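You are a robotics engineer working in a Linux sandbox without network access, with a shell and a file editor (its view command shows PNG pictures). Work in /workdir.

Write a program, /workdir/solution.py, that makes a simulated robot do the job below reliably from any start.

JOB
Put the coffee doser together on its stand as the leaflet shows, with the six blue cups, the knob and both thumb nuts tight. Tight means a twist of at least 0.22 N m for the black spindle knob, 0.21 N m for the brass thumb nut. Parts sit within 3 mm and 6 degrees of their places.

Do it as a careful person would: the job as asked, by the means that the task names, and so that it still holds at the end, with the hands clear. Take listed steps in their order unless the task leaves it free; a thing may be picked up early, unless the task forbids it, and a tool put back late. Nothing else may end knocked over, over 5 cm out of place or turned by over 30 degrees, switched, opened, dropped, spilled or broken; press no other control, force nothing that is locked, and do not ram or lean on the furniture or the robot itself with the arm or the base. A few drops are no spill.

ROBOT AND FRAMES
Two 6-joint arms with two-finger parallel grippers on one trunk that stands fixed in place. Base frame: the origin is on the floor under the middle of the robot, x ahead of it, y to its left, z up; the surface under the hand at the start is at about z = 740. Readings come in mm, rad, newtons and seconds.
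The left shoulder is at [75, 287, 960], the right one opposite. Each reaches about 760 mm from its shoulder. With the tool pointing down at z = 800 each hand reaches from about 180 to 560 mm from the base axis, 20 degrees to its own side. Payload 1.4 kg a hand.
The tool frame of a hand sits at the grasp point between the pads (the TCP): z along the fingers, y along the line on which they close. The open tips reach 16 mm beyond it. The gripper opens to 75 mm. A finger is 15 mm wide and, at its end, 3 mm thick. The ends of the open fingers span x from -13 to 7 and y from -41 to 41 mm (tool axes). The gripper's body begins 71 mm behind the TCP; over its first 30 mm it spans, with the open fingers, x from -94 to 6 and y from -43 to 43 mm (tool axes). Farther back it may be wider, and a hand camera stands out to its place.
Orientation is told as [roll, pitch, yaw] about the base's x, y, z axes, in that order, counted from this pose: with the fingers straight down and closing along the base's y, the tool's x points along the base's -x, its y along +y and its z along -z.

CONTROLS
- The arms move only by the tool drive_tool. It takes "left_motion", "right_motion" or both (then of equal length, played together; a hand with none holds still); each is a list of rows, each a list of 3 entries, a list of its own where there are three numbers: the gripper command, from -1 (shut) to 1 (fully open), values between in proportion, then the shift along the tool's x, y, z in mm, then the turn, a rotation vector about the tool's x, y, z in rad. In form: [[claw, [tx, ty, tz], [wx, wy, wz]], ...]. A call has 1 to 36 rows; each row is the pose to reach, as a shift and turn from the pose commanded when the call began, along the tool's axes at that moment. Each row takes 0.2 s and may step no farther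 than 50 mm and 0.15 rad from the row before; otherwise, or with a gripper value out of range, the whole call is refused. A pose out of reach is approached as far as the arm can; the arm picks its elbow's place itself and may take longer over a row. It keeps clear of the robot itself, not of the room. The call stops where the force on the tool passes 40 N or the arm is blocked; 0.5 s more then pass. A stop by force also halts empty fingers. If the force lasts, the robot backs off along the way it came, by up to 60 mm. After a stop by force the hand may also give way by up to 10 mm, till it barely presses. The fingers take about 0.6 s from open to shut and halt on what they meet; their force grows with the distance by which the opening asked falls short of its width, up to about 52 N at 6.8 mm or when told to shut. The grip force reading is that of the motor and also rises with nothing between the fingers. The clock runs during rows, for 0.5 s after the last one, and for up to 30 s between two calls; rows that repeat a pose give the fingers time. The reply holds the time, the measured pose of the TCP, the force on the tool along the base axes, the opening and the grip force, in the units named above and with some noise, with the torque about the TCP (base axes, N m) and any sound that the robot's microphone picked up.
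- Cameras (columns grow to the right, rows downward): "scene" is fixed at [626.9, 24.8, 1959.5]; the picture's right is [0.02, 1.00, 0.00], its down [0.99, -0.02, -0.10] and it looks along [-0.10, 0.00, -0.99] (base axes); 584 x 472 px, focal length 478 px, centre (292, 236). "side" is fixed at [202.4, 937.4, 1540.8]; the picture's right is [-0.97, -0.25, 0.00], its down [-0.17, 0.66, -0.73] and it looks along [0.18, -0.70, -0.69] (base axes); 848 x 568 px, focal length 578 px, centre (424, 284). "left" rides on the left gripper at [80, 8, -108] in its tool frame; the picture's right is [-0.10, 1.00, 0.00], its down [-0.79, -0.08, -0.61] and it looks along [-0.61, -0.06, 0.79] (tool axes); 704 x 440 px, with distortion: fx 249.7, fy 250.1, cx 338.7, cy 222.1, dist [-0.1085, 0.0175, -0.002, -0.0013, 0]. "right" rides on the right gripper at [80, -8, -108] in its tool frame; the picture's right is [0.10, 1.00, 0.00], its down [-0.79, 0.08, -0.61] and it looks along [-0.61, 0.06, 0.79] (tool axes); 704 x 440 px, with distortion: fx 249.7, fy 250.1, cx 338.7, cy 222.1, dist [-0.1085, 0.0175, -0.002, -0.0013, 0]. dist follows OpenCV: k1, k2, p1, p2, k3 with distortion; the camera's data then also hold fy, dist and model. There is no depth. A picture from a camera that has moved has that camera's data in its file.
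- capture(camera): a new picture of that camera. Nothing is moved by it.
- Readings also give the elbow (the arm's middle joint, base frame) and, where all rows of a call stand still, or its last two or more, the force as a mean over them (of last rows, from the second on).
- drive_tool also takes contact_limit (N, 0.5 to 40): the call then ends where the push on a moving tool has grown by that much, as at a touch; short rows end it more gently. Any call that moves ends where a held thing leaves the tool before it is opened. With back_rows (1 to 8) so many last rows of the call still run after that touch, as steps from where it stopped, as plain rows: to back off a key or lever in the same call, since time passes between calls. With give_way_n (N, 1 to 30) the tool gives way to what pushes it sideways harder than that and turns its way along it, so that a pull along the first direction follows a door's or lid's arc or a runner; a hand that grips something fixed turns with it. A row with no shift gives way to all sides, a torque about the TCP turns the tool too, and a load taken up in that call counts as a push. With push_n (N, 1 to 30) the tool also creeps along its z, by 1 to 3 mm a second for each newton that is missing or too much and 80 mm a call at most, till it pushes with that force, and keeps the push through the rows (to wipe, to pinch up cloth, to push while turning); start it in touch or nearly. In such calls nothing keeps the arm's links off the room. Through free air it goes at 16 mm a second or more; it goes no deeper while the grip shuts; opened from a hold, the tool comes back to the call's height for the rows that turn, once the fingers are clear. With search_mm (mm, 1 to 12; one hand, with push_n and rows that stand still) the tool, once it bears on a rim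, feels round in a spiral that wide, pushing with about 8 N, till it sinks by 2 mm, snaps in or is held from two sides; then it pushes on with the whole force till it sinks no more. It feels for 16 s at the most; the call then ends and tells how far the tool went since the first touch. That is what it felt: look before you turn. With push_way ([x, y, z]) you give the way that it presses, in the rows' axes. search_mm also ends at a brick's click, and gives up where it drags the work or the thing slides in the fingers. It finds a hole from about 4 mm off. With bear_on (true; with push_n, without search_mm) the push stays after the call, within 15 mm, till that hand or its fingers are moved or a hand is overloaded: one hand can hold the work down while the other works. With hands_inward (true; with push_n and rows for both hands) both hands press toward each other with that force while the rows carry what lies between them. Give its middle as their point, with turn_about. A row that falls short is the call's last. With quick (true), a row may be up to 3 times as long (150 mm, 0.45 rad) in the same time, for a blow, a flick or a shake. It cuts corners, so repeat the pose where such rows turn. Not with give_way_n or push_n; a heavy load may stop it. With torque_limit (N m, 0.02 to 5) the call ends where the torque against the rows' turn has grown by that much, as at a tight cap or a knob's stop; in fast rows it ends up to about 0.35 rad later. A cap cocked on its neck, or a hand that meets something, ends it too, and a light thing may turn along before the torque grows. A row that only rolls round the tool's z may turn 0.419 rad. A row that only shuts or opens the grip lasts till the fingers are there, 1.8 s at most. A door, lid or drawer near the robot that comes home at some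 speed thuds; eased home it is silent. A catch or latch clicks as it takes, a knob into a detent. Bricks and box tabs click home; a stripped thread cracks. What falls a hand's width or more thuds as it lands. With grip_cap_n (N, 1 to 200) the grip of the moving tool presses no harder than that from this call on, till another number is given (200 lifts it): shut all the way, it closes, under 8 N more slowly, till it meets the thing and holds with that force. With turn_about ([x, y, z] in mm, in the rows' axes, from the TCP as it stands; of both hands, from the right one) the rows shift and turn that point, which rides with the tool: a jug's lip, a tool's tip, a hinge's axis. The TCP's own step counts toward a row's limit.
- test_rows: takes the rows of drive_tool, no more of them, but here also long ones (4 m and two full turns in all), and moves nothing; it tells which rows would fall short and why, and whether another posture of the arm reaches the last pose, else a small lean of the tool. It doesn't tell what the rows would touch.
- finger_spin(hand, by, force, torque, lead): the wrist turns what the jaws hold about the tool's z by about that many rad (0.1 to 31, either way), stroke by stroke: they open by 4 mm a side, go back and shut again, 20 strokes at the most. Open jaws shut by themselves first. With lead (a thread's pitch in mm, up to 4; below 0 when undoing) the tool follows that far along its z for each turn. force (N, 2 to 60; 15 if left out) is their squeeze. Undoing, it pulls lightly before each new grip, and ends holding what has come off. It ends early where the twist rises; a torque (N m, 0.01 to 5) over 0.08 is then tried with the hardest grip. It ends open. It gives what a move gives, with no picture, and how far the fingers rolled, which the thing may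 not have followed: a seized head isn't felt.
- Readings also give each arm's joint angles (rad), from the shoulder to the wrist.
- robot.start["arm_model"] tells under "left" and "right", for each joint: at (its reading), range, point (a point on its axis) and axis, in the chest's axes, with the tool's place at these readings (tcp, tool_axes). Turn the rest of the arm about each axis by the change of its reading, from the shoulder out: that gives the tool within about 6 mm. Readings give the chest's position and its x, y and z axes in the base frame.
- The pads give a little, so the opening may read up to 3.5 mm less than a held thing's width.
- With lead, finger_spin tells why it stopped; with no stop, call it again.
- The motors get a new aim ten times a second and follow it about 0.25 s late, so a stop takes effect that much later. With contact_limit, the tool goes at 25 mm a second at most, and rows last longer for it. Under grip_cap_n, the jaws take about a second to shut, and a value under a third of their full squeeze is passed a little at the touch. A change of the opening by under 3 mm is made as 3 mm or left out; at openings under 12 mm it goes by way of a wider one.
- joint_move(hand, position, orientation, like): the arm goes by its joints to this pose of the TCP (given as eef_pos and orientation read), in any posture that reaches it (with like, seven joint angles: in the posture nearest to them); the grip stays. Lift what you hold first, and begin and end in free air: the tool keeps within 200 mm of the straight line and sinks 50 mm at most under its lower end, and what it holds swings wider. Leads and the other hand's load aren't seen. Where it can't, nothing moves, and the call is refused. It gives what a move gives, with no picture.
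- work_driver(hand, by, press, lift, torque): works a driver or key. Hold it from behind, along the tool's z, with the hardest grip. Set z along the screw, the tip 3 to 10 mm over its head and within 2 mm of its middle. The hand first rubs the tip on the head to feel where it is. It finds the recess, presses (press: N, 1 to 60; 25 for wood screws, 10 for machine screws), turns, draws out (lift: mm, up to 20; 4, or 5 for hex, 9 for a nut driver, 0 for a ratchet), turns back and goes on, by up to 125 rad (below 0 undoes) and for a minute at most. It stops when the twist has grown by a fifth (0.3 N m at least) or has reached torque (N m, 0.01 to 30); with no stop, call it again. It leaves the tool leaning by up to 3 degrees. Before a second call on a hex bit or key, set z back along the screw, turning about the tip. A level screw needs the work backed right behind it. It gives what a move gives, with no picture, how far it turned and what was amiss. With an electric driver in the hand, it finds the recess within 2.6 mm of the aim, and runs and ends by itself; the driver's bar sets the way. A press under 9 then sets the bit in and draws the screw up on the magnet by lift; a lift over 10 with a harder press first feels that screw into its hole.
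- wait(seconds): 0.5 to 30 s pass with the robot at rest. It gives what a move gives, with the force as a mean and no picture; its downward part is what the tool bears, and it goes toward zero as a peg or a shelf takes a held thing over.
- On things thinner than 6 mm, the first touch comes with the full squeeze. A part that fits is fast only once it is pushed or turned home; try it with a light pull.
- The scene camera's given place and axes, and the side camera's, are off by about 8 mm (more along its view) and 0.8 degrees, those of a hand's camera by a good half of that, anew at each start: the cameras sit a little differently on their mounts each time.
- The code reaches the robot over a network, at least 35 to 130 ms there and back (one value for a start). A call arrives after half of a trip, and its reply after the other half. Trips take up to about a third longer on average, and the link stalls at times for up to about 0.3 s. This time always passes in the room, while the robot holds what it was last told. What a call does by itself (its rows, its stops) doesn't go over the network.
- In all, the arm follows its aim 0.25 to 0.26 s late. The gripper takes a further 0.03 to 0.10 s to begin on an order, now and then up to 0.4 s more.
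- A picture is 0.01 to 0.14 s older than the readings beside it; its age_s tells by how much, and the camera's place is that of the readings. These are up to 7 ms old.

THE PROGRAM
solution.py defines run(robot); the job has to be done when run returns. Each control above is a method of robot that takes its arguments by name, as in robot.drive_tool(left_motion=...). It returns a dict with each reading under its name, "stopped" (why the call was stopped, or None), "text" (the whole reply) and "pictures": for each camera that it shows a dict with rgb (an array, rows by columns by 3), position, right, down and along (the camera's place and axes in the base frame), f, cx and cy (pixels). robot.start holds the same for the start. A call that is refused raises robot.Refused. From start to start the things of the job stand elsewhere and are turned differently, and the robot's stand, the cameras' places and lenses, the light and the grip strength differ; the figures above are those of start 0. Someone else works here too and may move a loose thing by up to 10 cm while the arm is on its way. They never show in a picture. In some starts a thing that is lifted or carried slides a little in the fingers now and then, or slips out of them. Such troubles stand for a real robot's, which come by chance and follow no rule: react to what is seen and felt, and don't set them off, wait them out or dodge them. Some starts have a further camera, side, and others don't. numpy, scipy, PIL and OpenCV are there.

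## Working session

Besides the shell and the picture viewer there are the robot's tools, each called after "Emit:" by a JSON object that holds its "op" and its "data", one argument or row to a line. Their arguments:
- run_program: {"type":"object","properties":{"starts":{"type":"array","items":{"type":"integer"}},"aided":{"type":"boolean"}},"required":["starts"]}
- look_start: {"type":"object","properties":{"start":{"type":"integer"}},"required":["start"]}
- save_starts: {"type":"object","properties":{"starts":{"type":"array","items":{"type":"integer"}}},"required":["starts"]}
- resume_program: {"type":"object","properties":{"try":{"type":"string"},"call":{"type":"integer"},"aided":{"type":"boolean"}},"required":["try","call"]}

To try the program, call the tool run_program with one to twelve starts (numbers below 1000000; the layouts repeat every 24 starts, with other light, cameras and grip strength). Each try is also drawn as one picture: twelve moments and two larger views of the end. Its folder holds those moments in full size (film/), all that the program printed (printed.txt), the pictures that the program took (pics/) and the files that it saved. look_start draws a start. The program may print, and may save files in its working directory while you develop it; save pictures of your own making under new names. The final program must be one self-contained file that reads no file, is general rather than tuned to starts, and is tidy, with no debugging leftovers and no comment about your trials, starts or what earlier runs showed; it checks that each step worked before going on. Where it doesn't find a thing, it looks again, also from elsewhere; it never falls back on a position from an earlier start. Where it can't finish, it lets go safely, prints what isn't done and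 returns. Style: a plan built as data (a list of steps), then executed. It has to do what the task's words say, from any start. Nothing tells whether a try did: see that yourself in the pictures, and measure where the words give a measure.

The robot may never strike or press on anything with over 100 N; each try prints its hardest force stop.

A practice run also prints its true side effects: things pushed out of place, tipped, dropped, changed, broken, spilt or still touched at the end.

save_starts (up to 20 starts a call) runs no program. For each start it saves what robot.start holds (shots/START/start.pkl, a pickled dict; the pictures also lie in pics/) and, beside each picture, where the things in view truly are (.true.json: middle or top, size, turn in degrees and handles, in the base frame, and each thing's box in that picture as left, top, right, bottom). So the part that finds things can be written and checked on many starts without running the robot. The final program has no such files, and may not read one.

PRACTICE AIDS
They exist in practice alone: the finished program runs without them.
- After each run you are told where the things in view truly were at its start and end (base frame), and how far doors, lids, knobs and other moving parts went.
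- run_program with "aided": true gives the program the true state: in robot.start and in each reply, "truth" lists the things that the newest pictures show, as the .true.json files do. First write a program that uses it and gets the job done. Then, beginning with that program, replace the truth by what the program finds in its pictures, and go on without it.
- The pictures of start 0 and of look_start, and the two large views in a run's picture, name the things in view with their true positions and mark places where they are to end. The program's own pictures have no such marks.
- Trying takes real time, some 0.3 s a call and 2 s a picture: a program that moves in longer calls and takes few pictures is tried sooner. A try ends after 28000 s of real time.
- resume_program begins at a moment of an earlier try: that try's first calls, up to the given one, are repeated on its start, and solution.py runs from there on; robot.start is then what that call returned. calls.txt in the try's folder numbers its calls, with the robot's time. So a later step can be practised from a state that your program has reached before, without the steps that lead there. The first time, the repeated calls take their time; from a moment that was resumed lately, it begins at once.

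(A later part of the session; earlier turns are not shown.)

```bash
cd /workdir; ls -R runs/003_start0 | head -60; cut -c1-400 runs/003_start0/printed.txt | head -70; cut -c1-300 runs/003_start0/calls.txt
```

```text
runs/003_start0:
calls.txt
film
film.png
log.pkl
pics
printed.txt
solution.py

runs/003_start0/film:
00_0s.png
01_0s.png
02_6s.png
03_6s.png
04_11s.png
05_11s.png
06_17s.png
07_17s.png
08_17s.png
09_17s.png
10_17s.png
11_17s.png

runs/003_start0/pics:
000_left.json
000_left.png
000_right.json
000_right.png
000_scene.json
000_scene.png
000_side.json
000_side.png
005_left.json
005_left.png
008_left.json
008_left.png
010_left.json
010_left.png
012_left.json
012_left.png
015_left.json
015_left.png
017_left.json
017_left.png
019_left.json
019_left.png
022_left.json
022_left.png
023_scene.json
023_scene.png
['Refused', 'start']
right go [ 300 -350 1014] err [ 0.4  0.7 -3.4] [ 0.12  0.4  -0.17] F [0.0, -0.2, 1.0] stopped None pics [] t 1.8
t: 1.8
left_eef_pos: [250.4, 106.7, 1014.4]
left_orientation: [-0.007, 0.003, -0.003]
left_ft_force: [0.2, 0.1, 0.4]
left_moment: [0.0, -0.02, 0.02]
left_finger_gap: 74.9
left_grasp_force: 0.1
left_joint angles: [0.686, 0.127, 0.0, 1.553, 1.459, 1.564, 0.682]
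left_elbow: [100.8, 265.9, 1222.0]
right_eef_pos: [300.4, -349.3, 1010.6]
right_orientation: [0.002, 0.007, -0.003]
right_ft_force: [0.0, -0.2, 1.0]
right_moment: [-0.03, 0.03, -0.03]
right_finger_gap: 74.9
right_grasp_force: 0.0
right_joint angles: [-0.173, 0.075, 0.0, 1.628, 1.447, 1.571, -0.169]
right_elbow: [98.8, -306.9, 1223.1]
right joints allow a turn about the tool's z of: [2.269, -1.92]
chest position: [-0.1, 0.1, 960.1]
chest axes: [[1.0, 0.0, 0.0], [0.0, 1.0, 0.0], [0.0, 0.0, 1.0]]
dict_keys(['stopped', 'text', 't', 'left_eef_pos', 'left_orientation', 'left_ft_force', 'left_moment', 'left_finger_gap', 'left_grasp_force', 'left_joint angles', 'left_elbow', 'right_eef_pos', 'right_orientation', 'right_ft_force', 'right_moment', 'right_finger_gap', 'right_grasp_force', 'right_joint angles', 'right_elbow', "right joints allow a turn about the tool's z of", 'chest position', 'che
{'stopped': None, 'text': 'left hand would fall short: row 7, 8, 9, 10, 11, 12 (row 7: joint 4 at its end (1 is at the shoulder); short by 38.0 mm and 0.017 rad; no clear posture reaches the last pose from here)', 'left hand would fall short': 'row 7, 8, 9, 10, 11, 12 (row 7: joint 4 at its end (1 is at the shoulder); short by 38.0 mm and 0.017 rad; no clear posture reaches the last pose from here
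{'stopped': None, 'text': 'left hand would fall short: row 7 (row 7: joint 4 at its end (1 is at the shoulder); short by 20.0 mm and 0.0 rad; no clear posture reaches the last pose from here; it does with the tool turned by [-0.262, 0.0, 0.0] rad about the base axes)', 'left hand would fall short': 'row 7 (row 7: joint 4 at its end (1 is at the shoulder); short by 20.0 mm and 0.0 rad; no clear pos
left go [500 130 950] err [-86.1 -10.9  24.9] [-0.4  -0.4   0.11] F [-6.6, 2.5, -3.0] stopped None pics [] t 3.7
taken
dict_keys(['stopped', 'text', 'taken', 'truth', 'pictures'])
left go [600 130 950] err [-87.3 -10.3  24.4] [-0.65  0.29  0.05] F [-6.1, 2.3, -3.6] stopped None pics [] t 5.5
left go [660 200 930] err [-86.1  -5.5  22. ] [0.1  0.59 0.22] F [-5.1, 0.7, -2.0] stopped None pics [] t 7.3
left go [660  60 930] err [-86.4  62.4  24. ] [-0.73 -0.5  -0.51] F [-0.2, -0.3, 1.5] stopped None pics [] t 8.7
left go [500 160 900] err [-92.7  65.3   2.9] [0.51 1.6  0.11] F [-2.5, 0.8, -2.5] stopped None pics [] t 10.9
left go [450 160 890] err [-82.7  68.7  11.6] [ 0.17  0.11 -0.34] F [3.6, 0.2, 0.9] stopped None pics [] t 12.5
left go [450 160 910] err [-87.6  64.4  15. ] [ 0.27 -1.32 -0.21] F [-3.4, 0.2, -1.3] stopped None pics [] t 14.2
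left go [430 160 890] err [-82.8  65.7  16.4] [-0.38  0.23 -0.14] F [3.9, -0.6, 1.6] stopped None pics [] t 16.6
1 1.8 s drive_tool
2 2.0 s test_rows
3 2.1 s test_rows
4 3.7 s drive_tool
5 3.9 s capture
6 5.5 s drive_tool
7 5.6 s capture
8 7.3 s drive_tool
9 7.4 s capture
10 8.7 s drive_tool
11 8.8 s capture
12 10.9 s drive_tool
13 11.0 s capture
14 12.5 s drive_tool
15 12.6 s capture
16 14.2 s drive_tool
17 14.3 s capture
18 16.6 s drive_tool
19 16.7 s capture
20 16.9 s capture
```

```bash
cd /workdir; cat > dev/mont.py <<'EOF'
import sys
from PIL import Image, ImageDraw
def mont(files,out,cols=2,scale=1.0,crop=None,label=True):
    ims=[]
    for f in files:
        i=Image.open(f).convert('RGB') if isinstance(f,str) else Image.fromarray(f)
        if crop: i=i.crop(crop)
        if scale!=1: i=i.resize((int(i.width*scale),int(i.height*scale)),Image.LANCZOS)
        if label and isinstance(f,str): ImageDraw.Draw(i).text((3,3),f.split('/')[-1],fill=(255,255,0))
        ims.append(i)
    w=max(i.width for i in ims);h=max(i.height for i in ims)
    W=Image.new('RGB',(w*cols,h*((len(ims)+cols-1)//cols)))
    for k,i in enumerate(ims): W.paste(i,((k%cols)*w,(k//cols)*h))
    W.save(out)
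if __name__=='__main__':
    import argparse
    a=argparse.ArgumentParser(); a.add_argument('files',nargs='+'); a.add_argument('-o',default='/workdir/tmp/m.png'); a.add_argument('-c',type=int,default=2); a.add_argument('-s',type=float,default=1); a.add_argument('-r')
    a=a.parse_args(); mont(a.files,a.o,a.c,a.s,tuple(map(int,a.r.split(','))) if a.r else None)
EOF
python3 dev/mont.py runs/003_start0/pics/0{05,08,10,15,17,19}_left.png
```

```text
(no output)
```

View /workdir/tmp/m.png

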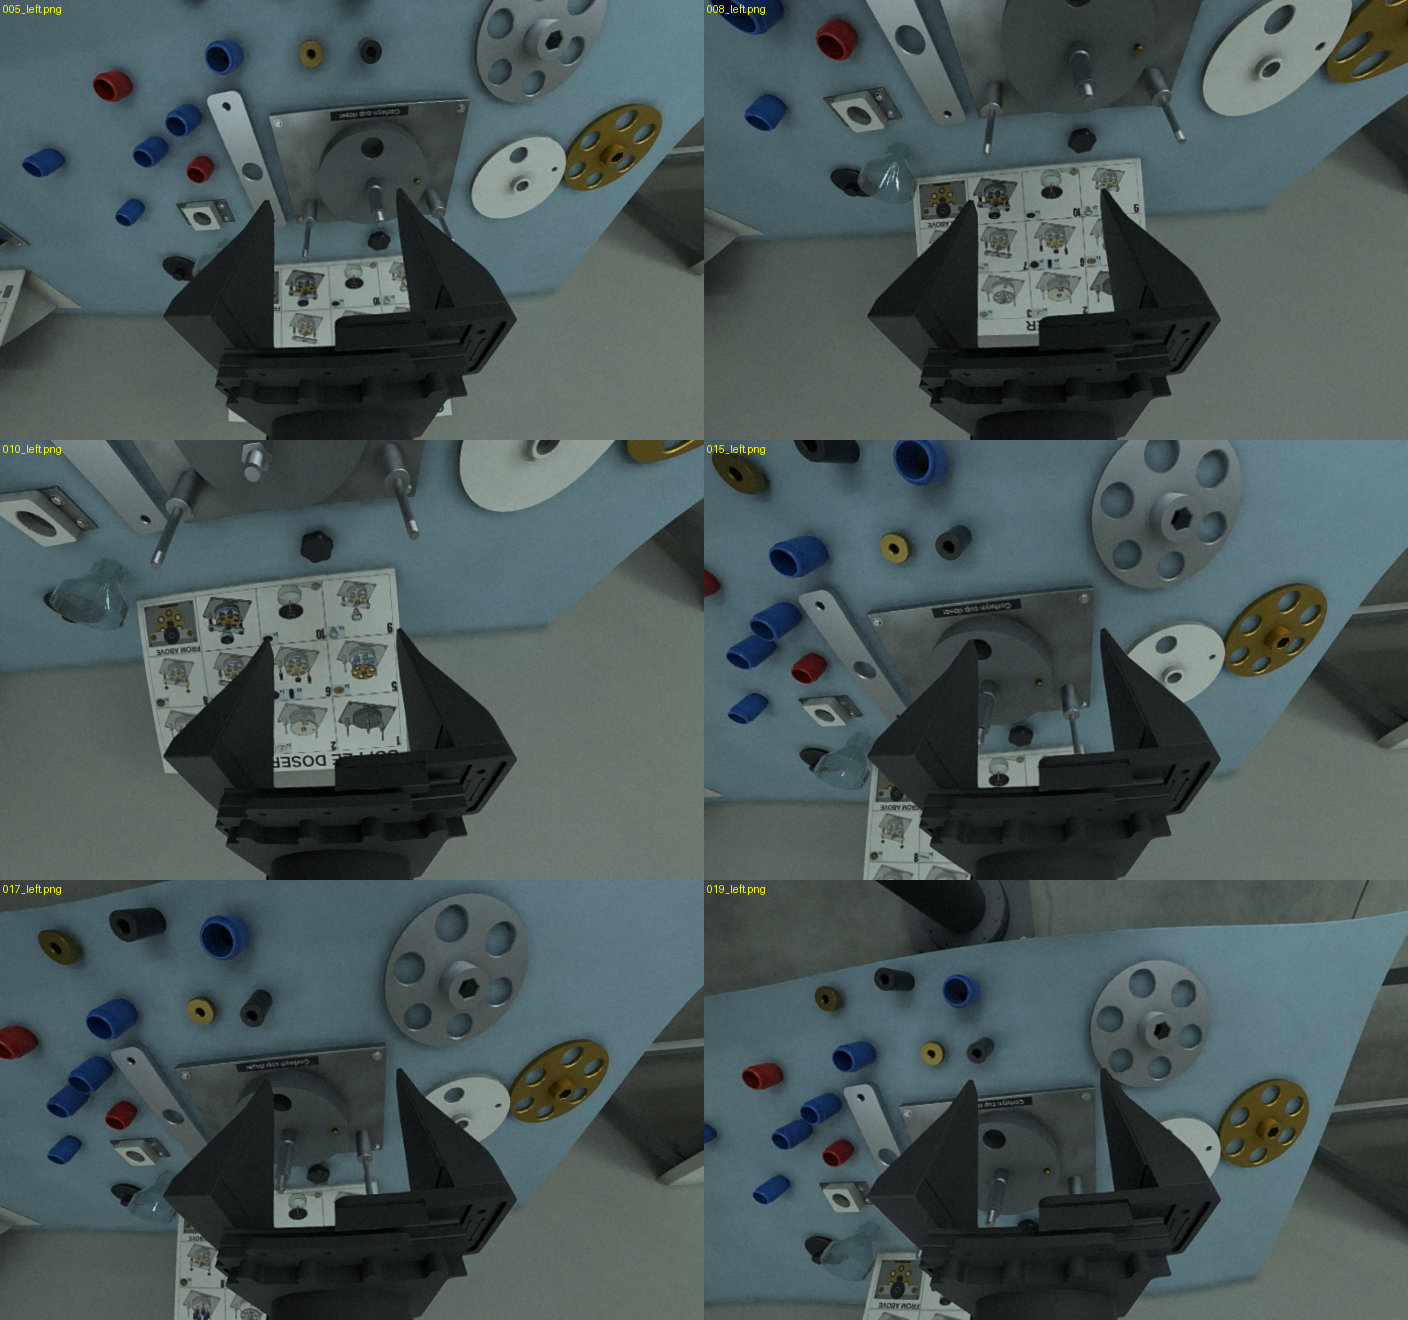

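```bash
cd /workdir; cat > tmp/k.py <<'EOF'
import pickle,numpy as np
from scipy.spatial.transform import Rotation as Rot
np.set_printoptions(precision=3,suppress=True,linewidth=150)
for s in (0,2,22):
  d=pickle.load(open(f'shots/{s}/start.pkl','rb'))
  for h in ('left','right'):
    m=d['arm_model'][h]
    at=np.array(m['at']);P=np.array(m['point']);A=np.array(m['axis'])
    q0=np.array([0,0,0,np.pi/2,np.pi/2,np.pi/2,0])
    R=np.eye(3);t=np.zeros(3);PP=[];AA=[]
    for j in (0,1,3,4,5,6):
        PP.append(R@P[j]+t);a=A[j]/np.linalg.norm(A[j]);AA.append(R@a)
        Rj=Rot.from_rotvec(a*(q0[j]-at[j])).as_matrix()
        t=t+R@(P[j]-Rj@P[j]);R=R@Rj
    print(s,h);print(np.c_[PP,AA]);print(R@m['tcp']+t,(R@np.array(m['tool_axes']).T).T.ravel())
EOF
python3 tmp/k.py | head -34; python3 -c "
import pickle
L=pickle.load(open('/workdir/runs/003_start0/log.pkl','rb'))
print({k:v for k,v in L[0][1]['pictures']['left'].items() if k!='rgb'})"
```

```text
0 left
[[ 60.    300.    -40.9     0.      0.     -1.   ]
 [ 80.038 300.      0.     -0.      1.      0.   ]
 [ 80.004 300.027 264.012  -0.      1.      0.   ]
 [324.967 300.    324.025  -0.      1.      0.   ]
 [364.479 300.042 249.949   1.      0.      0.   ]
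 [325.024 300.083 214.724  -0.      0.      1.   ]]
[281.025 300.057  83.687] [-1. -0. -0. -0.  1.  0.  0. -0. -1.]
0 right
[[  60.    -300.     -40.9      0.       0.       1.   ]
 [  80.008 -300.011   -0.       0.       1.       0.   ]
 [  80.039 -299.963  263.974    0.       1.      -0.   ]
 [ 324.975 -300.001  324.023    0.       1.      -0.   ]
 [ 364.533 -300.062  249.95    -1.       0.      -0.   ]
 [ 325.002 -300.004  214.721    0.       0.      -1.   ]]
[ 281.036 -300.053   83.706] [-1.  0. -0.  0.  1.  0.  0.  0. -1.]
2 left
[[ 60.    300.    -40.9     0.      0.     -1.   ]
 [ 80.048 299.965   0.     -0.      1.      0.   ]
 [ 79.94  299.96  264.005  -0.      1.     -0.   ]
 [325.008 299.933 324.005  -0.      1.     -0.   ]
 [364.525 300.047 250.062   1.      0.      0.   ]
 [325.035 299.998 214.699  -0.      0.      1.   ]]
[281.062 299.985  83.672] [-1. -0. -0. -0.  1. -0.  0. -0. -1.]
2 right
[[  60.    -300.     -40.9      0.       0.       1.   ]
 [  79.994 -299.952    0.       0.       1.       0.   ]
 [  79.991 -300.012  263.998    0.       1.       0.   ]
 [ 324.94  -299.948  323.987    0.       1.       0.   ]
 [ 364.459 -299.968  249.991   -1.      -0.      -0.   ]
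 [ 325.025 -299.976  214.745    0.       0.      -1.   ]]
[ 281.009 -300.053   83.743] [-1.  0. -0.  0.  1.  0.  0.  0. -1.]
22 left
[[ 60.    300.    -40.9     0.      0.     -1.   ]
{'position': array([ 333.8,  126.8, 1081.8]), 'right': array([ 0.0953,  0.9954, -0.0046]), 'down': array([ 0.7817, -0.072 ,  0.6194]), 'along': array([ 0.6163, -0.0626, -0.7851]), 'f': 249.7, 'cx': 338.7, 'cy': 222.1, 'fy': 250.1, 'dist': array([-0.1085,  0.0175, -0.002 , -0.0013,  0.    ]), 'model': 'radial', 'age_s': 0.049}
```

```bash
cd /workdir; cat > dev/kin.py <<'EOF'
import numpy as np
from scipy.spatial.transform import Rotation as Rot
R0=np.diag([-1.,1.,-1.])
SIDE={'left':1.0,'right':-1.0}
QLO=np.array([-2.58309,-1.53589,0.03491,-1.53589,0.03491,-2.05949]);QHI=np.array([3.01942,2.05949,3.05433,1.53589,3.10669,2.05949])
def Rx(a):c,s=np.cos(a),np.sin(a);return np.array([[1,0,0],[0,c,-s],[0,s,c]])
def Ry(a):c,s=np.cos(a),np.sin(a);return np.array([[c,0,s],[0,1,0],[-s,0,c]])
def Rz(a):c,s=np.cos(a),np.sin(a);return np.array([[c,-s,0],[s,c,0],[0,0,1]])
H=np.pi/2
def chain(hand,q):
    s=SIDE[hand]
    R1=Rz(-s*q[0]);p1=np.array([60,300*s,960.]);p2=p1+R1@[20,0,0]
    R2=R1@Ry(q[1]);p3=p2+R2@[0,0,264]
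    R3=R2@Ry(q[2]-H);p4=p3+R3@[245,0,60]
    R4=R3@Ry(q[3]-H);p5=p4+R4@[0,0,-74]
    R5=R4@Rx(s*(q[4]-H));R6=R5@Rz(s*q[5])@R0
    p=p5+R6@[44,0,166.3]
    return p,R6,np.array([p1,p2,p3,p4,p5,p5]),np.array([[0,0,-s],R1[:,1],R1[:,1],R1[:,1],s*R4[:,0],s*R5[:,2]])
def fk(hand,q): return chain(hand,q)[:2]
def ik(hand,p,R):
    s=SIDE[hand]
    w=np.asarray(p,float)-R@[44,0,166.3]-[60,300*s,960]
    az=np.arctan2(w[1],w[0]);M=Rz(-az)@R@R0
    a5=np.arcsin(np.clip(-M[1,2],-1,1));pitch=np.arctan2(M[0,2],M[2,2]);a6=np.arctan2(M[1,0],M[1,1])
    r=np.hypot(w[0],w[1])-20+74*np.sin(pitch);z=w[2]+74*np.cos(pitch)
    L1,L2=264.,np.hypot(245,60);D=np.hypot(r,z)
    c=(D*D-L1*L1-L2*L2)/(2*L1*L2)
    if abs(c)>=1:return None
    b=np.arccos(c);q2=np.arctan2(r,z)-np.arctan2(L2*np.sin(b),L1+L2*c)
    q3=b+np.arctan2(60,245)
    return np.array([-s*az,q2,q3,pitch-q2-(q3-H)+H,s*a5+H,s*a6])
def margin(q):
    if q is None:return -9
    return min((q-QLO).min(),(QHI-q).min(),q[2]-0.24-0.15)
def toolR(yaw,lean=0.0):
    return Rz(np.radians(yaw))@Ry(-np.radians(lean))@R0
EOF
cat > tmp/k2.py <<'EOF'
import sys;sys.path.insert(0,'dev')
from kin import *
import pickle
np.set_printoptions(precision=3,suppress=True,linewidth=170)
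d=pickle.load(open('shots/2/start.pkl','rb'))
for h in SIDE:
    q=np.delete(d[h+'_joint angles'],2);p,R=fk(h,q);print(p,d[h+'_eef_pos'],ik(h,p,R)-q)
print('max radial reach (margin .05) for lean, radial yaw offset')
for yaw in (0,45,90):
  print('yaw',yaw)
  for z in (755,800,850,880,920,960):
    out=[]
    for lean in (-15,0,10,15,20,25,30,40,50):
        ok=[r for r in range(100,800,5) if margin(ik('left',[60+r,300,z],toolR(yaw,lean)))>0.05]
        out.append(f'{lean}:{min(ok)}-{max(ok)}' if ok else f'{lean}:-')
    print(z,'  '.join(out))
EOF
python3 tmp/k2.py
```

```text
[ 275.272  444.871 1012.822] [275.2, 445.2, 1013.1] [-0. -0.  0.  0.  0. -0.]
[ 301.374 -150.919 1019.275] [301.3, -151.0, 1019.2] [-0.  0. -0.  0.  0. -0.]
max radial reach (margin .05) for lean, radial yaw offset
yaw 0
755 -15:100-425  0:100-485  10:110-530  15:130-550  20:155-570  25:175-590  30:200-615  40:240-650  50:275-685
800 -15:100-415  0:100-480  10:100-525  15:100-545  20:120-565  25:145-585  30:170-610  40:225-650  50:270-685
850 -15:100-390  0:100-470  10:100-510  15:100-535  20:100-555  25:100-575  30:100-600  40:120-640  50:235-680
880 -15:100-370  0:100-455  10:100-505  15:100-525  20:100-545  25:100-570  30:100-590  40:105-635  50:150-675
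920 -15:100-325  0:100-430  10:100-485  15:100-510  20:100-530  25:100-555  30:100-575  40:100-620  50:135-665
960 -15:100-255  0:100-395  10:100-465  15:100-490  20:100-510  25:100-535  30:100-560  40:100-605  50:105-650
yaw 45
755 -15:100-450  0:100-500  10:110-530  15:125-545  20:140-560  25:150-575  30:165-590  40:185-615  50:190-640
800 -15:100-445  0:100-495  10:100-525  15:100-540  20:100-555  25:115-570  30:125-585  40:150-610  50:155-640
850 -15:100-420  0:100-480  10:100-510  15:100-525  20:100-545  25:100-560  30:100-575  40:100-605  50:110-635
880 -15:100-405  0:100-470  10:100-505  15:100-520  20:100-535  25:100-550  30:100-565  40:100-595  50:110-625
920 -15:100-365  0:100-445  10:100-485  15:100-505  20:100-520  25:100-535  30:100-550  40:100-580  50:115-615
960 -15:100-305  0:100-405  10:100-455  15:100-480  20:100-500  25:100-515  30:100-530  40:110-565  50:130-600
yaw 90
755 -15:100-520  0:105-530  10:110-530  15:110-530  20:105-530  25:100-525  30:115-525  40:205-515  50:330-505
800 -15:100-515  0:100-525  10:100-525  15:100-525  20:100-525  25:100-520  30:115-520  40:205-515  50:330-495
850 -15:100-510  0:100-510  10:100-515  15:100-510  20:100-510  25:100-510  30:115-505  40:205-495  50:330-475
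880 -15:100-495  0:100-500  10:100-500  15:100-500  20:100-495  25:100-495  30:115-490  40:205-480  50:330-455
920 -15:100-470  0:100-475  10:100-475  15:100-470  20:100-470  25:100-465  30:115-460  40:205-445  50:330-405
960 -15:100-430  0:100-435  10:100-435  15:110-430  20:120-425  25:135-420  30:150-415  40:205-385  50:-
```

```bash
cd /workdir; cat > dev/base.py <<'EOF'
import cv2, pickle, time
def rpy2R(o): return Rot.from_euler('xyz',o).as_matrix()@R0
def R2rpy(R): return Rot.from_matrix(R@R0.T).as_euler('xyz')
def rv(v): return Rot.from_rotvec(v).as_matrix()
def logR(R): return Rot.from_matrix(R).as_rotvec()
np.set_printoptions(precision=2,suppress=True,linewidth=200)
LOG=[]
class Arm:
    def __init__(s,robot,hand,st):
        s.robot=robot; s.hand=hand; s.last=st; s.claw=1.0
        s.cp,s.cR=s.pose()
    def pose(s,r=None):
        r=r or s.last
        return np.array(r[s.hand+'_eef_pos'],float),rpy2R(r[s.hand+'_orientation'])
    def q(s): return np.delete(s.last[s.hand+'_joint angles'],2)
    def rows(s,p,R,step=40,rstep=0.12,hold=0):
        d=s.cR.T@(np.array(p,float)-s.cp); w=logR(s.cR.T@R)
        n=int(max(1,np.ceil(np.linalg.norm(d)/step),np.ceil(np.linalg.norm(w)/rstep)))
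        for k in range(1,n+1):
            if margin(ik(s.hand,s.cp+s.cR@d*k/n,s.cR@rv(w*k/n)))<0.01: print('UNREACHABLE',p,k,n); return None
        rows=[[s.claw,(d*k/n).tolist(),(w*k/n).tolist()] for k in range(1,n+1)]
        return rows+[rows[-1]]*hold
    def go(s,p,R,step=40,rstep=0.12,hold=0,**kw):
        rows=s.rows(p,R,step,rstep,hold)
        if rows is None: return None
        r=s.robot.drive_tool(**{s.hand+'_motion':rows},**kw)
        s.last=r; s.cp=np.array(p,float); s.cR=R
        q,Q=s.pose()
        print(s.hand,'go',np.round(p,1),'err',np.round(q-p,1),'dq mrad',np.round(1000*(ik(s.hand,q,Q)-ik(s.hand,p,R)),0),'F',r[s.hand+'_ft_force'],r['stopped'],'t',r['t'])
        return r
    def shot(s,cam=None,tag=''):
        r=s.robot.capture(camera=cam or s.hand)
        LOG.append(dict(tag=tag,hand=s.hand,cam=cam or s.hand,pic=r['pictures'][cam or s.hand],truth=r.get('truth'),state={k:v for k,v in s.last.items() if k not in('pictures','truth')}))
        return r
def dump():
    pickle.dump(LOG,open('log.pkl','wb'))
EOF
cat dev/kin.py dev/base.py > solution.py; cat >> solution.py <<'EOF'
def run(robot):
    L=Arm(robot,'left',robot.start); R=Arm(robot,'right',robot.start)
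    R.go([300,-400,1000],toolR(0,10))
    def v(A,p,yaw,lean):
        if A.go(p,toolR(yaw,lean),hold=2): A.shot()
    v(L,[420,200,960],0,20)
    v(L,[650,240,1000],0,48)
    v(L,[680,240,960],0,52)
    v(L,[660,120,960],-8,52)
    v(L,[630,30,960],-12,52)
    v(L,[520,160,930],0,20)
    v(L,[480,160,900],0,10)
    v(L,[480,160,900],0,35)
    v(L,[460,160,880],0,45)
    v(L,[580,260,900],0,40)
    v(L,[500,200,900],-60,20)
    v(L,[500,160,900],-80,30)
    v(L,[480,140,900],40,30)
    v(L,[430,160,900],0,-5)
    v(L,[380,356,880],0,-10)
    v(L,[360,356,830],0,0)
    v(L,[360,356,810],0,30)
    v(L,[540,400,830],0,20)
    v(L,[540,400,810],0,40)
    v(L,[500,546,830],20,20)
    v(L,[500,546,810],20,40)
    v(L,[370,130,850],0,0)
    v(L,[360,120,830],0,30)
    v(L,[300,300,950],0,0)
    v(R,[440,-140,860],0,10)
    v(R,[450,-150,830],0,35)
    v(R,[500,-30,850],20,25)
    v(R,[470,-50,850],60,15)
    v(R,[560,-130,870],10,30)
    v(R,[640,-140,880],15,45)
    v(R,[660,-260,850],0,45)
    v(R,[680,-260,810],0,50)
    v(R,[400,-100,930],30,20)
    v(R,[450,80,920],50,40)
    R.shot('scene')
    dump()
EOF
```

```text
(no output)
```

Emit:
{"op": "run_program", "data": {
  "starts": [0],
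  "aided": true
}}

```text
start 0: the program ran to its end; ended at 79 s after 70 calls; force stops 0; side effects: none; picture: runs/004_start0/film.png
truly, at the start (base frame, mm): white wear plate middle [558.0, 400.0, 751.0], turned -70.0 degrees; cup rotor middle [357.0, 356.0, 758.0], turned -76.0 degrees; blue dosing cup middle [296.0, 146.0, 762.0], turned -45.0 degrees; blue dosing cup middle [548.0, -260.0, 762.0], turned 94.0 degrees; blue dosing cup middle [447.0, -153.0, 762.0], turned 161.0 degrees; blue dosing cup middle [349.0, -3.0, 762.0], turned -54.0 degrees; blue dosing cup middle [411.0, -82.0, 762.0], turned 4.0 degrees; blue dosing cup middle [439.0, -346.0, 762.0], turned 157.0 degrees; gold top disc middle [513.0, 546.0, 752.0], turned -85.0 degrees; black spacer middle [360.0, 155.0, 762.0], turned 34.0 degrees; black spacer middle [275.0, 75.0, 762.0], turned -4.0 degrees; hopper bridge middle [502.0, -20.0, 746.0], turned 3.0 degrees; clear hopper middle [660.0, -123.0, 782.0], turned -93.0 degrees; hopper lid middle [725.0, -262.0, 755.0], turned -141.0 degrees; black spindle knob middle [667.0, 170.0, 751.0], turned -48.0 degrees; brass thumb nut middle [279.0, -23.0, 747.0], turned 128.0 degrees
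truly, at the end (base frame, mm): white wear plate middle [558.0, 400.0, 751.0], turned -70.0 degrees; cup rotor middle [357.0, 356.0, 758.0], turned -76.0 degrees; blue dosing cup middle [296.0, 146.0, 762.0], turned -45.0 degrees; blue dosing cup middle [548.0, -260.0, 762.0], turned 94.0 degrees; blue dosing cup middle [447.0, -153.0, 762.0], turned 161.0 degrees; blue dosing cup middle [349.0, -3.0, 762.0], turned -54.0 degrees; blue dosing cup middle [411.0, -82.0, 762.0], turned 4.0 degrees; blue dosing cup middle [439.0, -346.0, 762.0], turned 157.0 degrees; gold top disc middle [513.0, 546.0, 752.0], turned -85.0 degrees; black spacer middle [360.0, 155.0, 762.0], turned 34.0 degrees; black spacer middle [275.0, 75.0, 762.0], turned -4.0 degrees; hopper bridge middle [502.0, -20.0, 746.0], turned 3.0 degrees; clear hopper middle [660.0, -123.0, 782.0], turned -93.0 degrees; hopper lid middle [725.0, -262.0, 755.0], turned -141.0 degrees; black spindle knob middle [667.0, 170.0, 751.0], turned -48.0 degrees; brass thumb nut middle [279.0, -23.0, 747.0], turned 128.0 degrees
r [-0.6  2.2  2.6] dq mrad [ -6. -17.  17. -12.  -6. -11.] F [-3.4, 2.9, 0.2] None t 31.1
left go [430 160 900] err [-1.5 -0.9  3.8] dq mrad [  7. -18.  12.  -4.  12.  11.] F [-4.5, 1.2, -0.7] None t 33.9
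left go [380 356 880] err [-1.3 -1.2 -4. ] dq mrad [-1. 12.  1.  0. -8.  4.] F [2.2, 0.5, 0.7] None t 36.3
left go [360 356 830] err [ 1.3 -0.2 -1.6] dq mrad [  5.  17. -16.  10.   8.   7.] F [2.7, 0.0, -0.1] None t 37.9
left go [360 356 810] err [-0.3  0.1 -1.7] dq mrad [ 3. 11. -9.  9.  7.  1.] F [1.4, 0.6, -0.3] None t 40.0
left go [540 400 830] err [ 1.6 -0.9  2.8] dq mrad [ 1. -4. -4.  1. -3.  9.] F [-5.0, -0.9, 0.4] None t 42.2
left go [540 400 810] err [-0.1 -0.4 -5.2] dq mrad [  3.  17. -15.  14.   5.  -6.] F [4.1, 0.4, -0.7] None t 44.0
left go [500 546 830] err [-1.3  0.6  2.9] dq mrad [ -4. -16.  19. -12.  -8. -13.] F [-4.2, -2.3, -0.2] None t 46.2
left go [500 546 810] err [ 0.  -0.1 -4.9] dq mrad [  3.  16. -13.  11.   7. -10.] F [4.0, 1.7, -1.0] None t 47.9
left go [370 130 850] err [1.  2.8 1.9] dq mrad [ -4. -10.   6.  -3.   7.  -8.] F [-2.2, 2.0, -0.2] None t 51.3
left go [360 120 830] err [ 0.5 -0.3 -0.9] dq mrad [ -5.  11. -15.  16. -11.  -3.] F [2.7, -1.9, -0.1] None t 53.5
left go [300 300 950] err [-2.  -0.9 -2.3] dq mrad [  8. -11.  20. -14.   9.  10.] F [-2.8, 0.2, -0.8] None t 55.9
right go [ 440 -140  860] err [-2.8 -2.5  1. ] dq mrad [ -7. -13.  18.  -4. -13. -11.] F [-3.9, -1.4, 0.1] None t 58.9
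right go [ 450 -150  830] err [-0.3 -0.4 -5.7] dq mrad [ -6.  20. -12.  10. -11.  10.] F [3.0, 1.3, -1.3] None t 60.8
right go [500 -30 850] err [ 0.6 -2.7  1.7] dq mrad [ -3. -15.  22. -16.   8.   7.] F [-4.3, -2.4, 0.5] None t 62.8
right go [470 -50 850] err [ 0.4 -0.2  2.7] dq mrad [  1. -14.  14. -12.   7.   6.] F [-3.2, -1.3, 0.4] None t 65.2
right go [ 560 -130  870] err [ -5.6   0.6 -10.2] dq mrad [  2.  16.   4.  11. -12.  -7.] F [0.1, 0.2, -0.7] None t 67.9
right go [ 640 -140  880] err [-3.7 -1.2  1.3] dq mrad [  0. -13.  14.   6.   4.   4.] F [-4.6, -0.4, 0.5] None t 69.7
right go [ 660 -260  850] err [-0.6  0.3  5.6] dq mrad [ -1. -14.   6.   2.  -9.  -8.] F [0.0, -0.6, 1.0] None t 71.7
right go [ 680 -260  810] err [2.3 1.1 9. ] dq mrad [ -0. -14.  -3.   3.  -6.  -1.] F [-0.5, 0.2, 1.5] None t 73.3
right go [ 400 -100  930] err [-1.1 -0.6 -5.4] dq mrad [ 2. 17. -5.  9.  5.  1.] F [1.5, 1.1, -0.3] None t 76.3
right go [450  80 920] err [-2.1 -3.2  2.3] dq mrad [  1. -16.  16.   1.  11.  15.] F [-3.0, -3.4, -0.4] None t 78.4
```

```bash
cd /workdir; grep -n UNREACH runs/004_start0/printed.txt; python3 -c "
import pickle,cv2,numpy as np,sys
sys.path.insert(0,'dev')
from mont import mont
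L=pickle.load(open('runs/004_start0/log.pkl','rb'))
print(len(L))
import os;os.makedirs('tmp/p4',exist_ok=True)
for i,l in enumerate(L):
    im=l['pic']['rgb']; im=(255*(im/255.)**0.7).astype(np.uint8)
    cv2.imwrite(f'tmp/p4/{i:02d}.png',im[...,::-1])
mont([np.ascontiguousarray(L[i]['pic']['rgb'][::-1,::-1][150:440,100:620]) for i in (2,3,4)],'tmp/m.png',1,2.0)
"
```

```text
35
```

View /workdir/tmp/m.png

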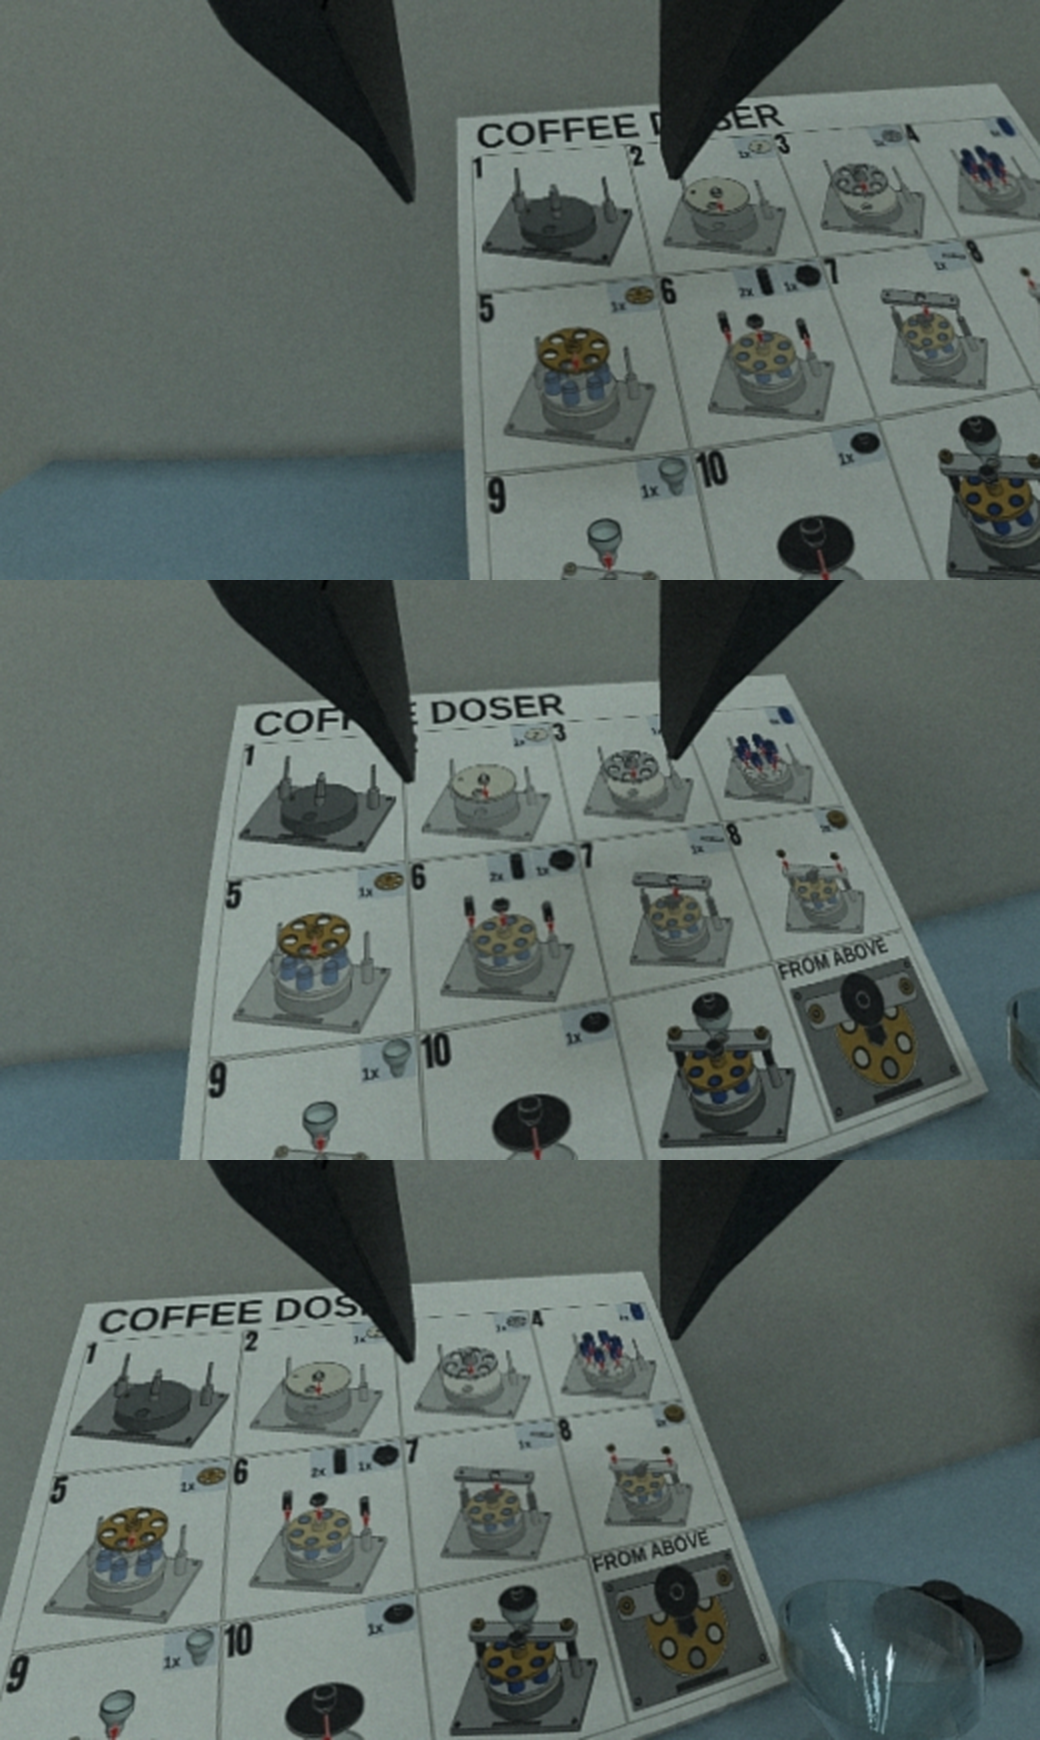

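```bash
cd /workdir; python3 dev/mont.py tmp/p4/{06,08,10,12}.png -c 2 -s 2.0 -r 130,0,570,330;  python3 dev/mont.py tmp/p4/{15,16,18,20,22,25}.png -c 2 -s 2.0 -r 130,30,570,310 -o tmp/m2.png
```

```text
(no output)
```

View /workdir/tmp/m.png

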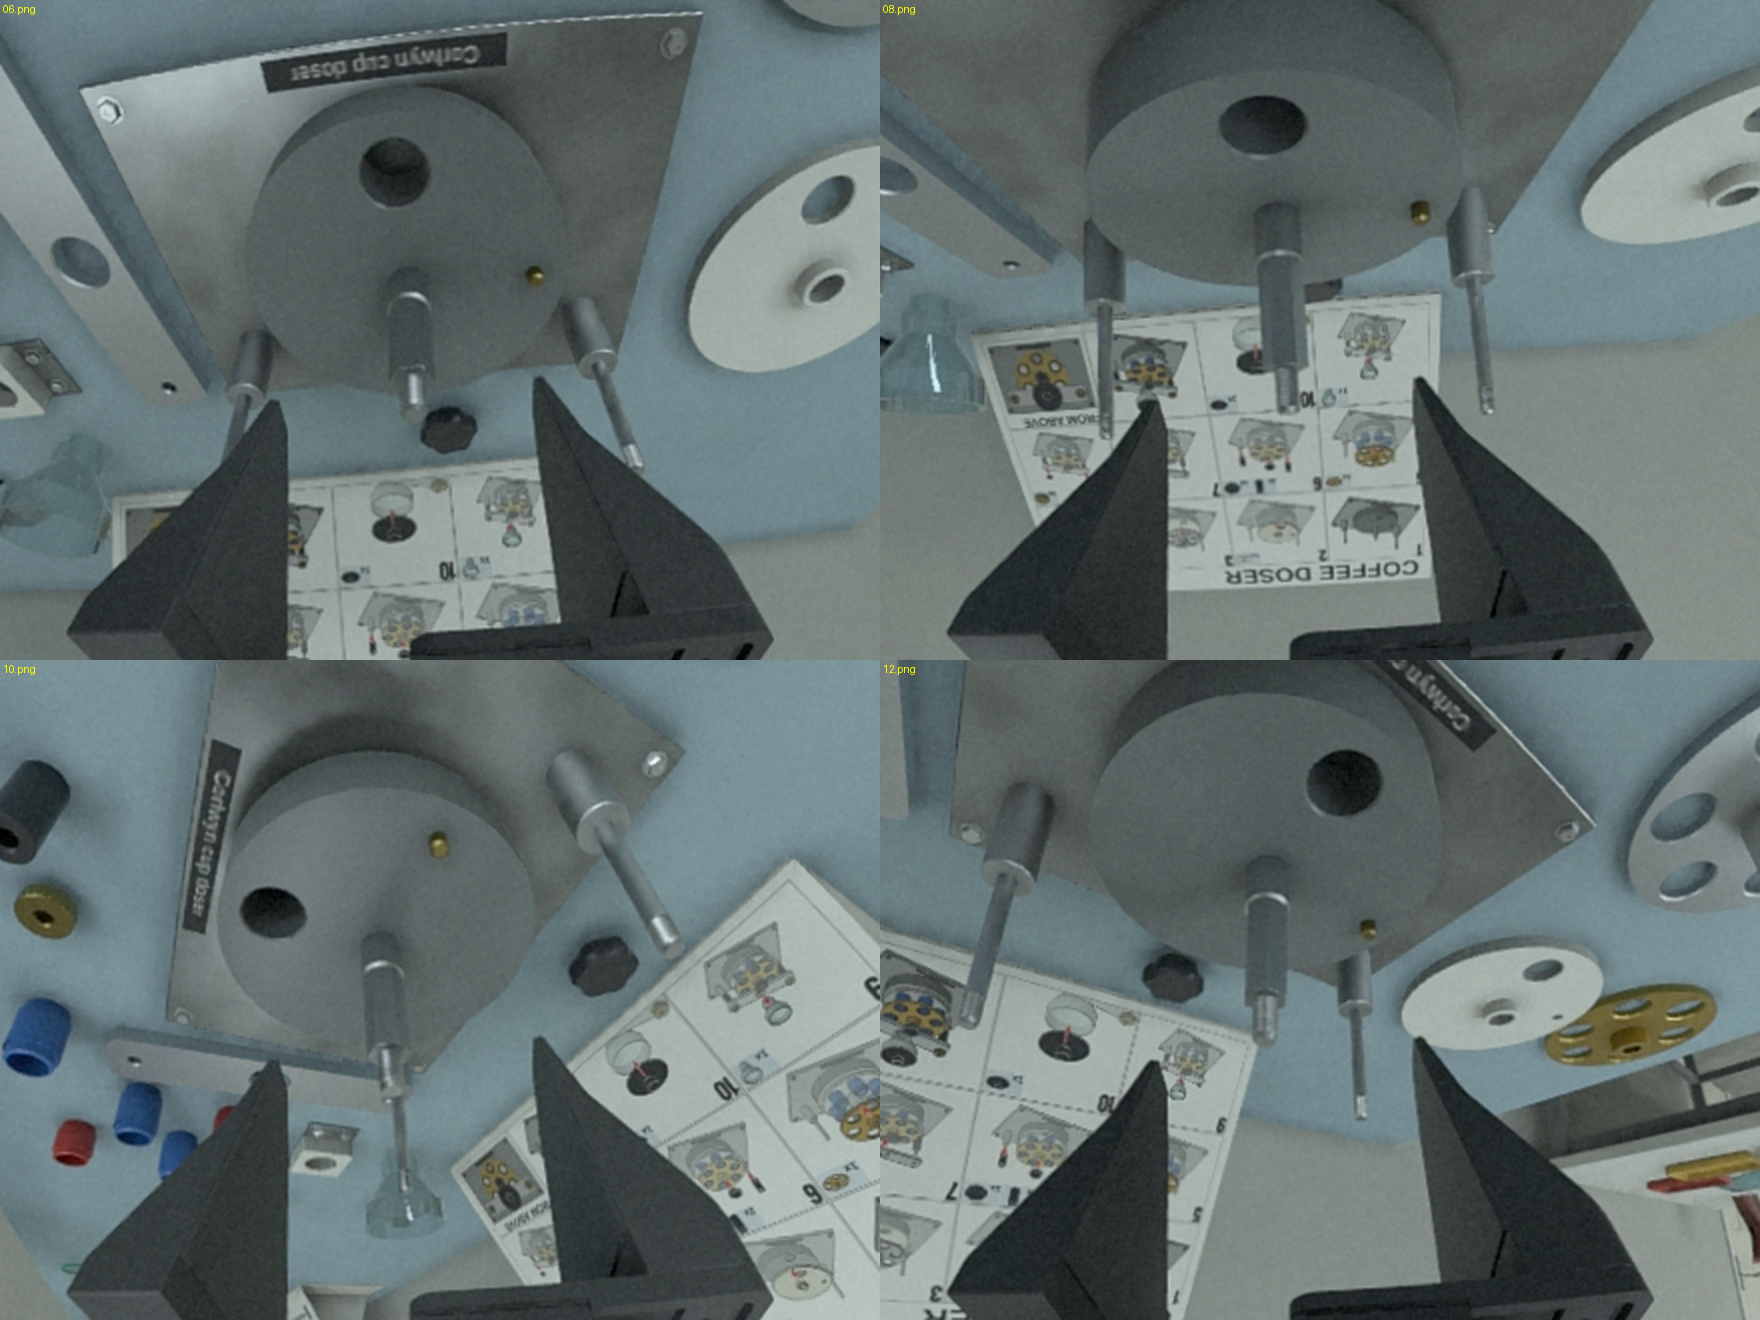

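View /workdir/tmp/m2.png

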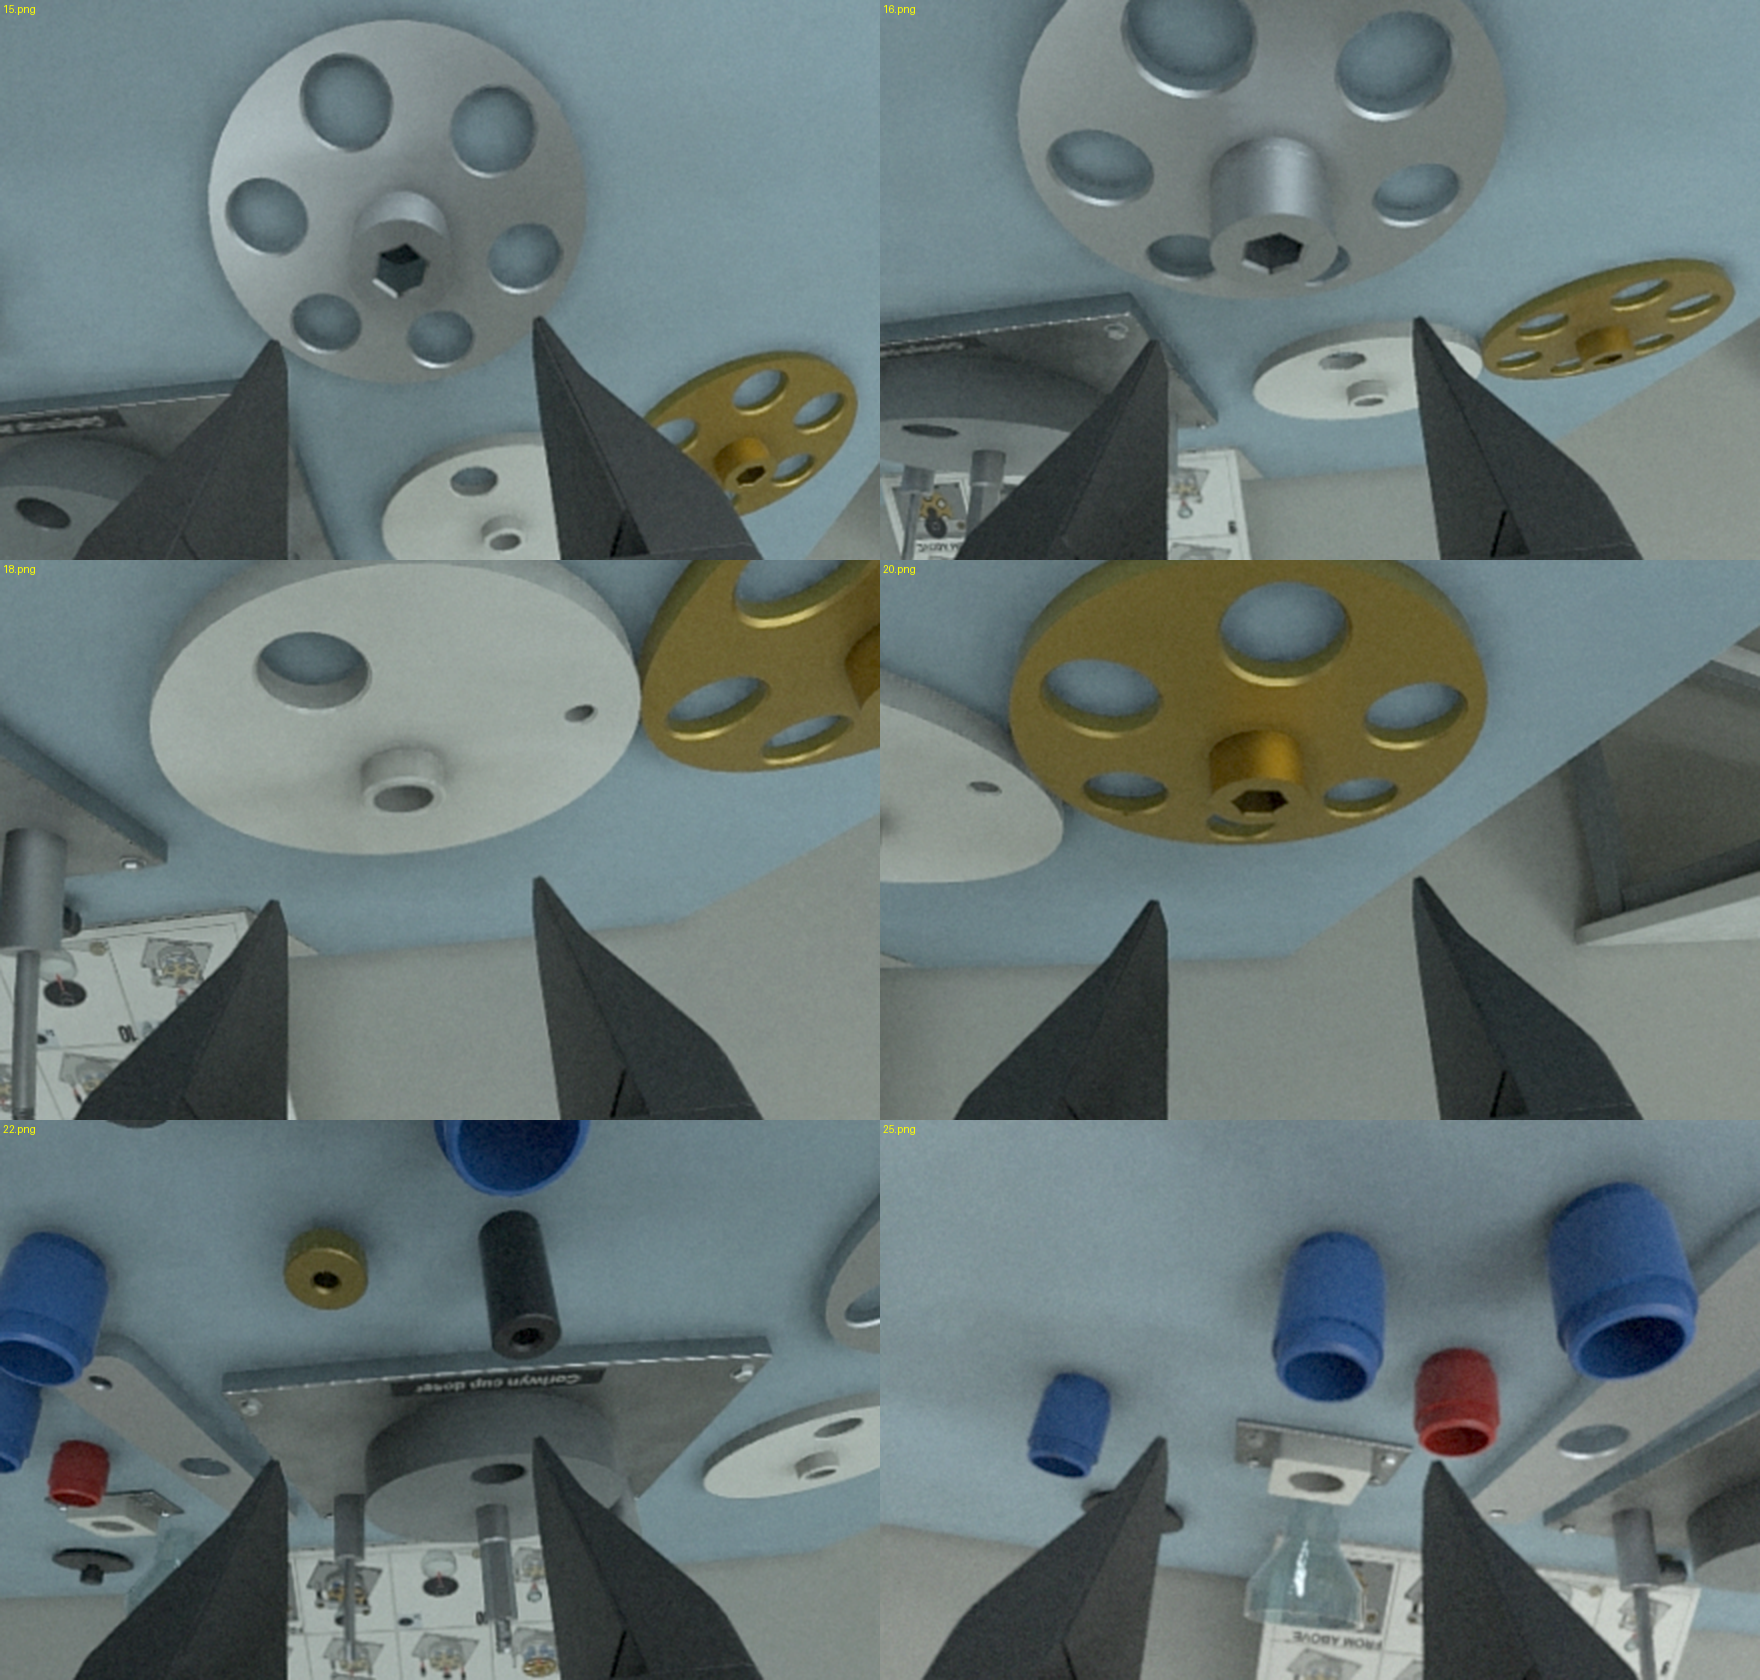

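```bash
cd /workdir; python3 dev/mont.py tmp/p4/{26,27,28,29,31,09}.png -c 2 -s 2.0 -r 130,20,570,280 -o tmp/m2.png
```

```text
(no output)
```

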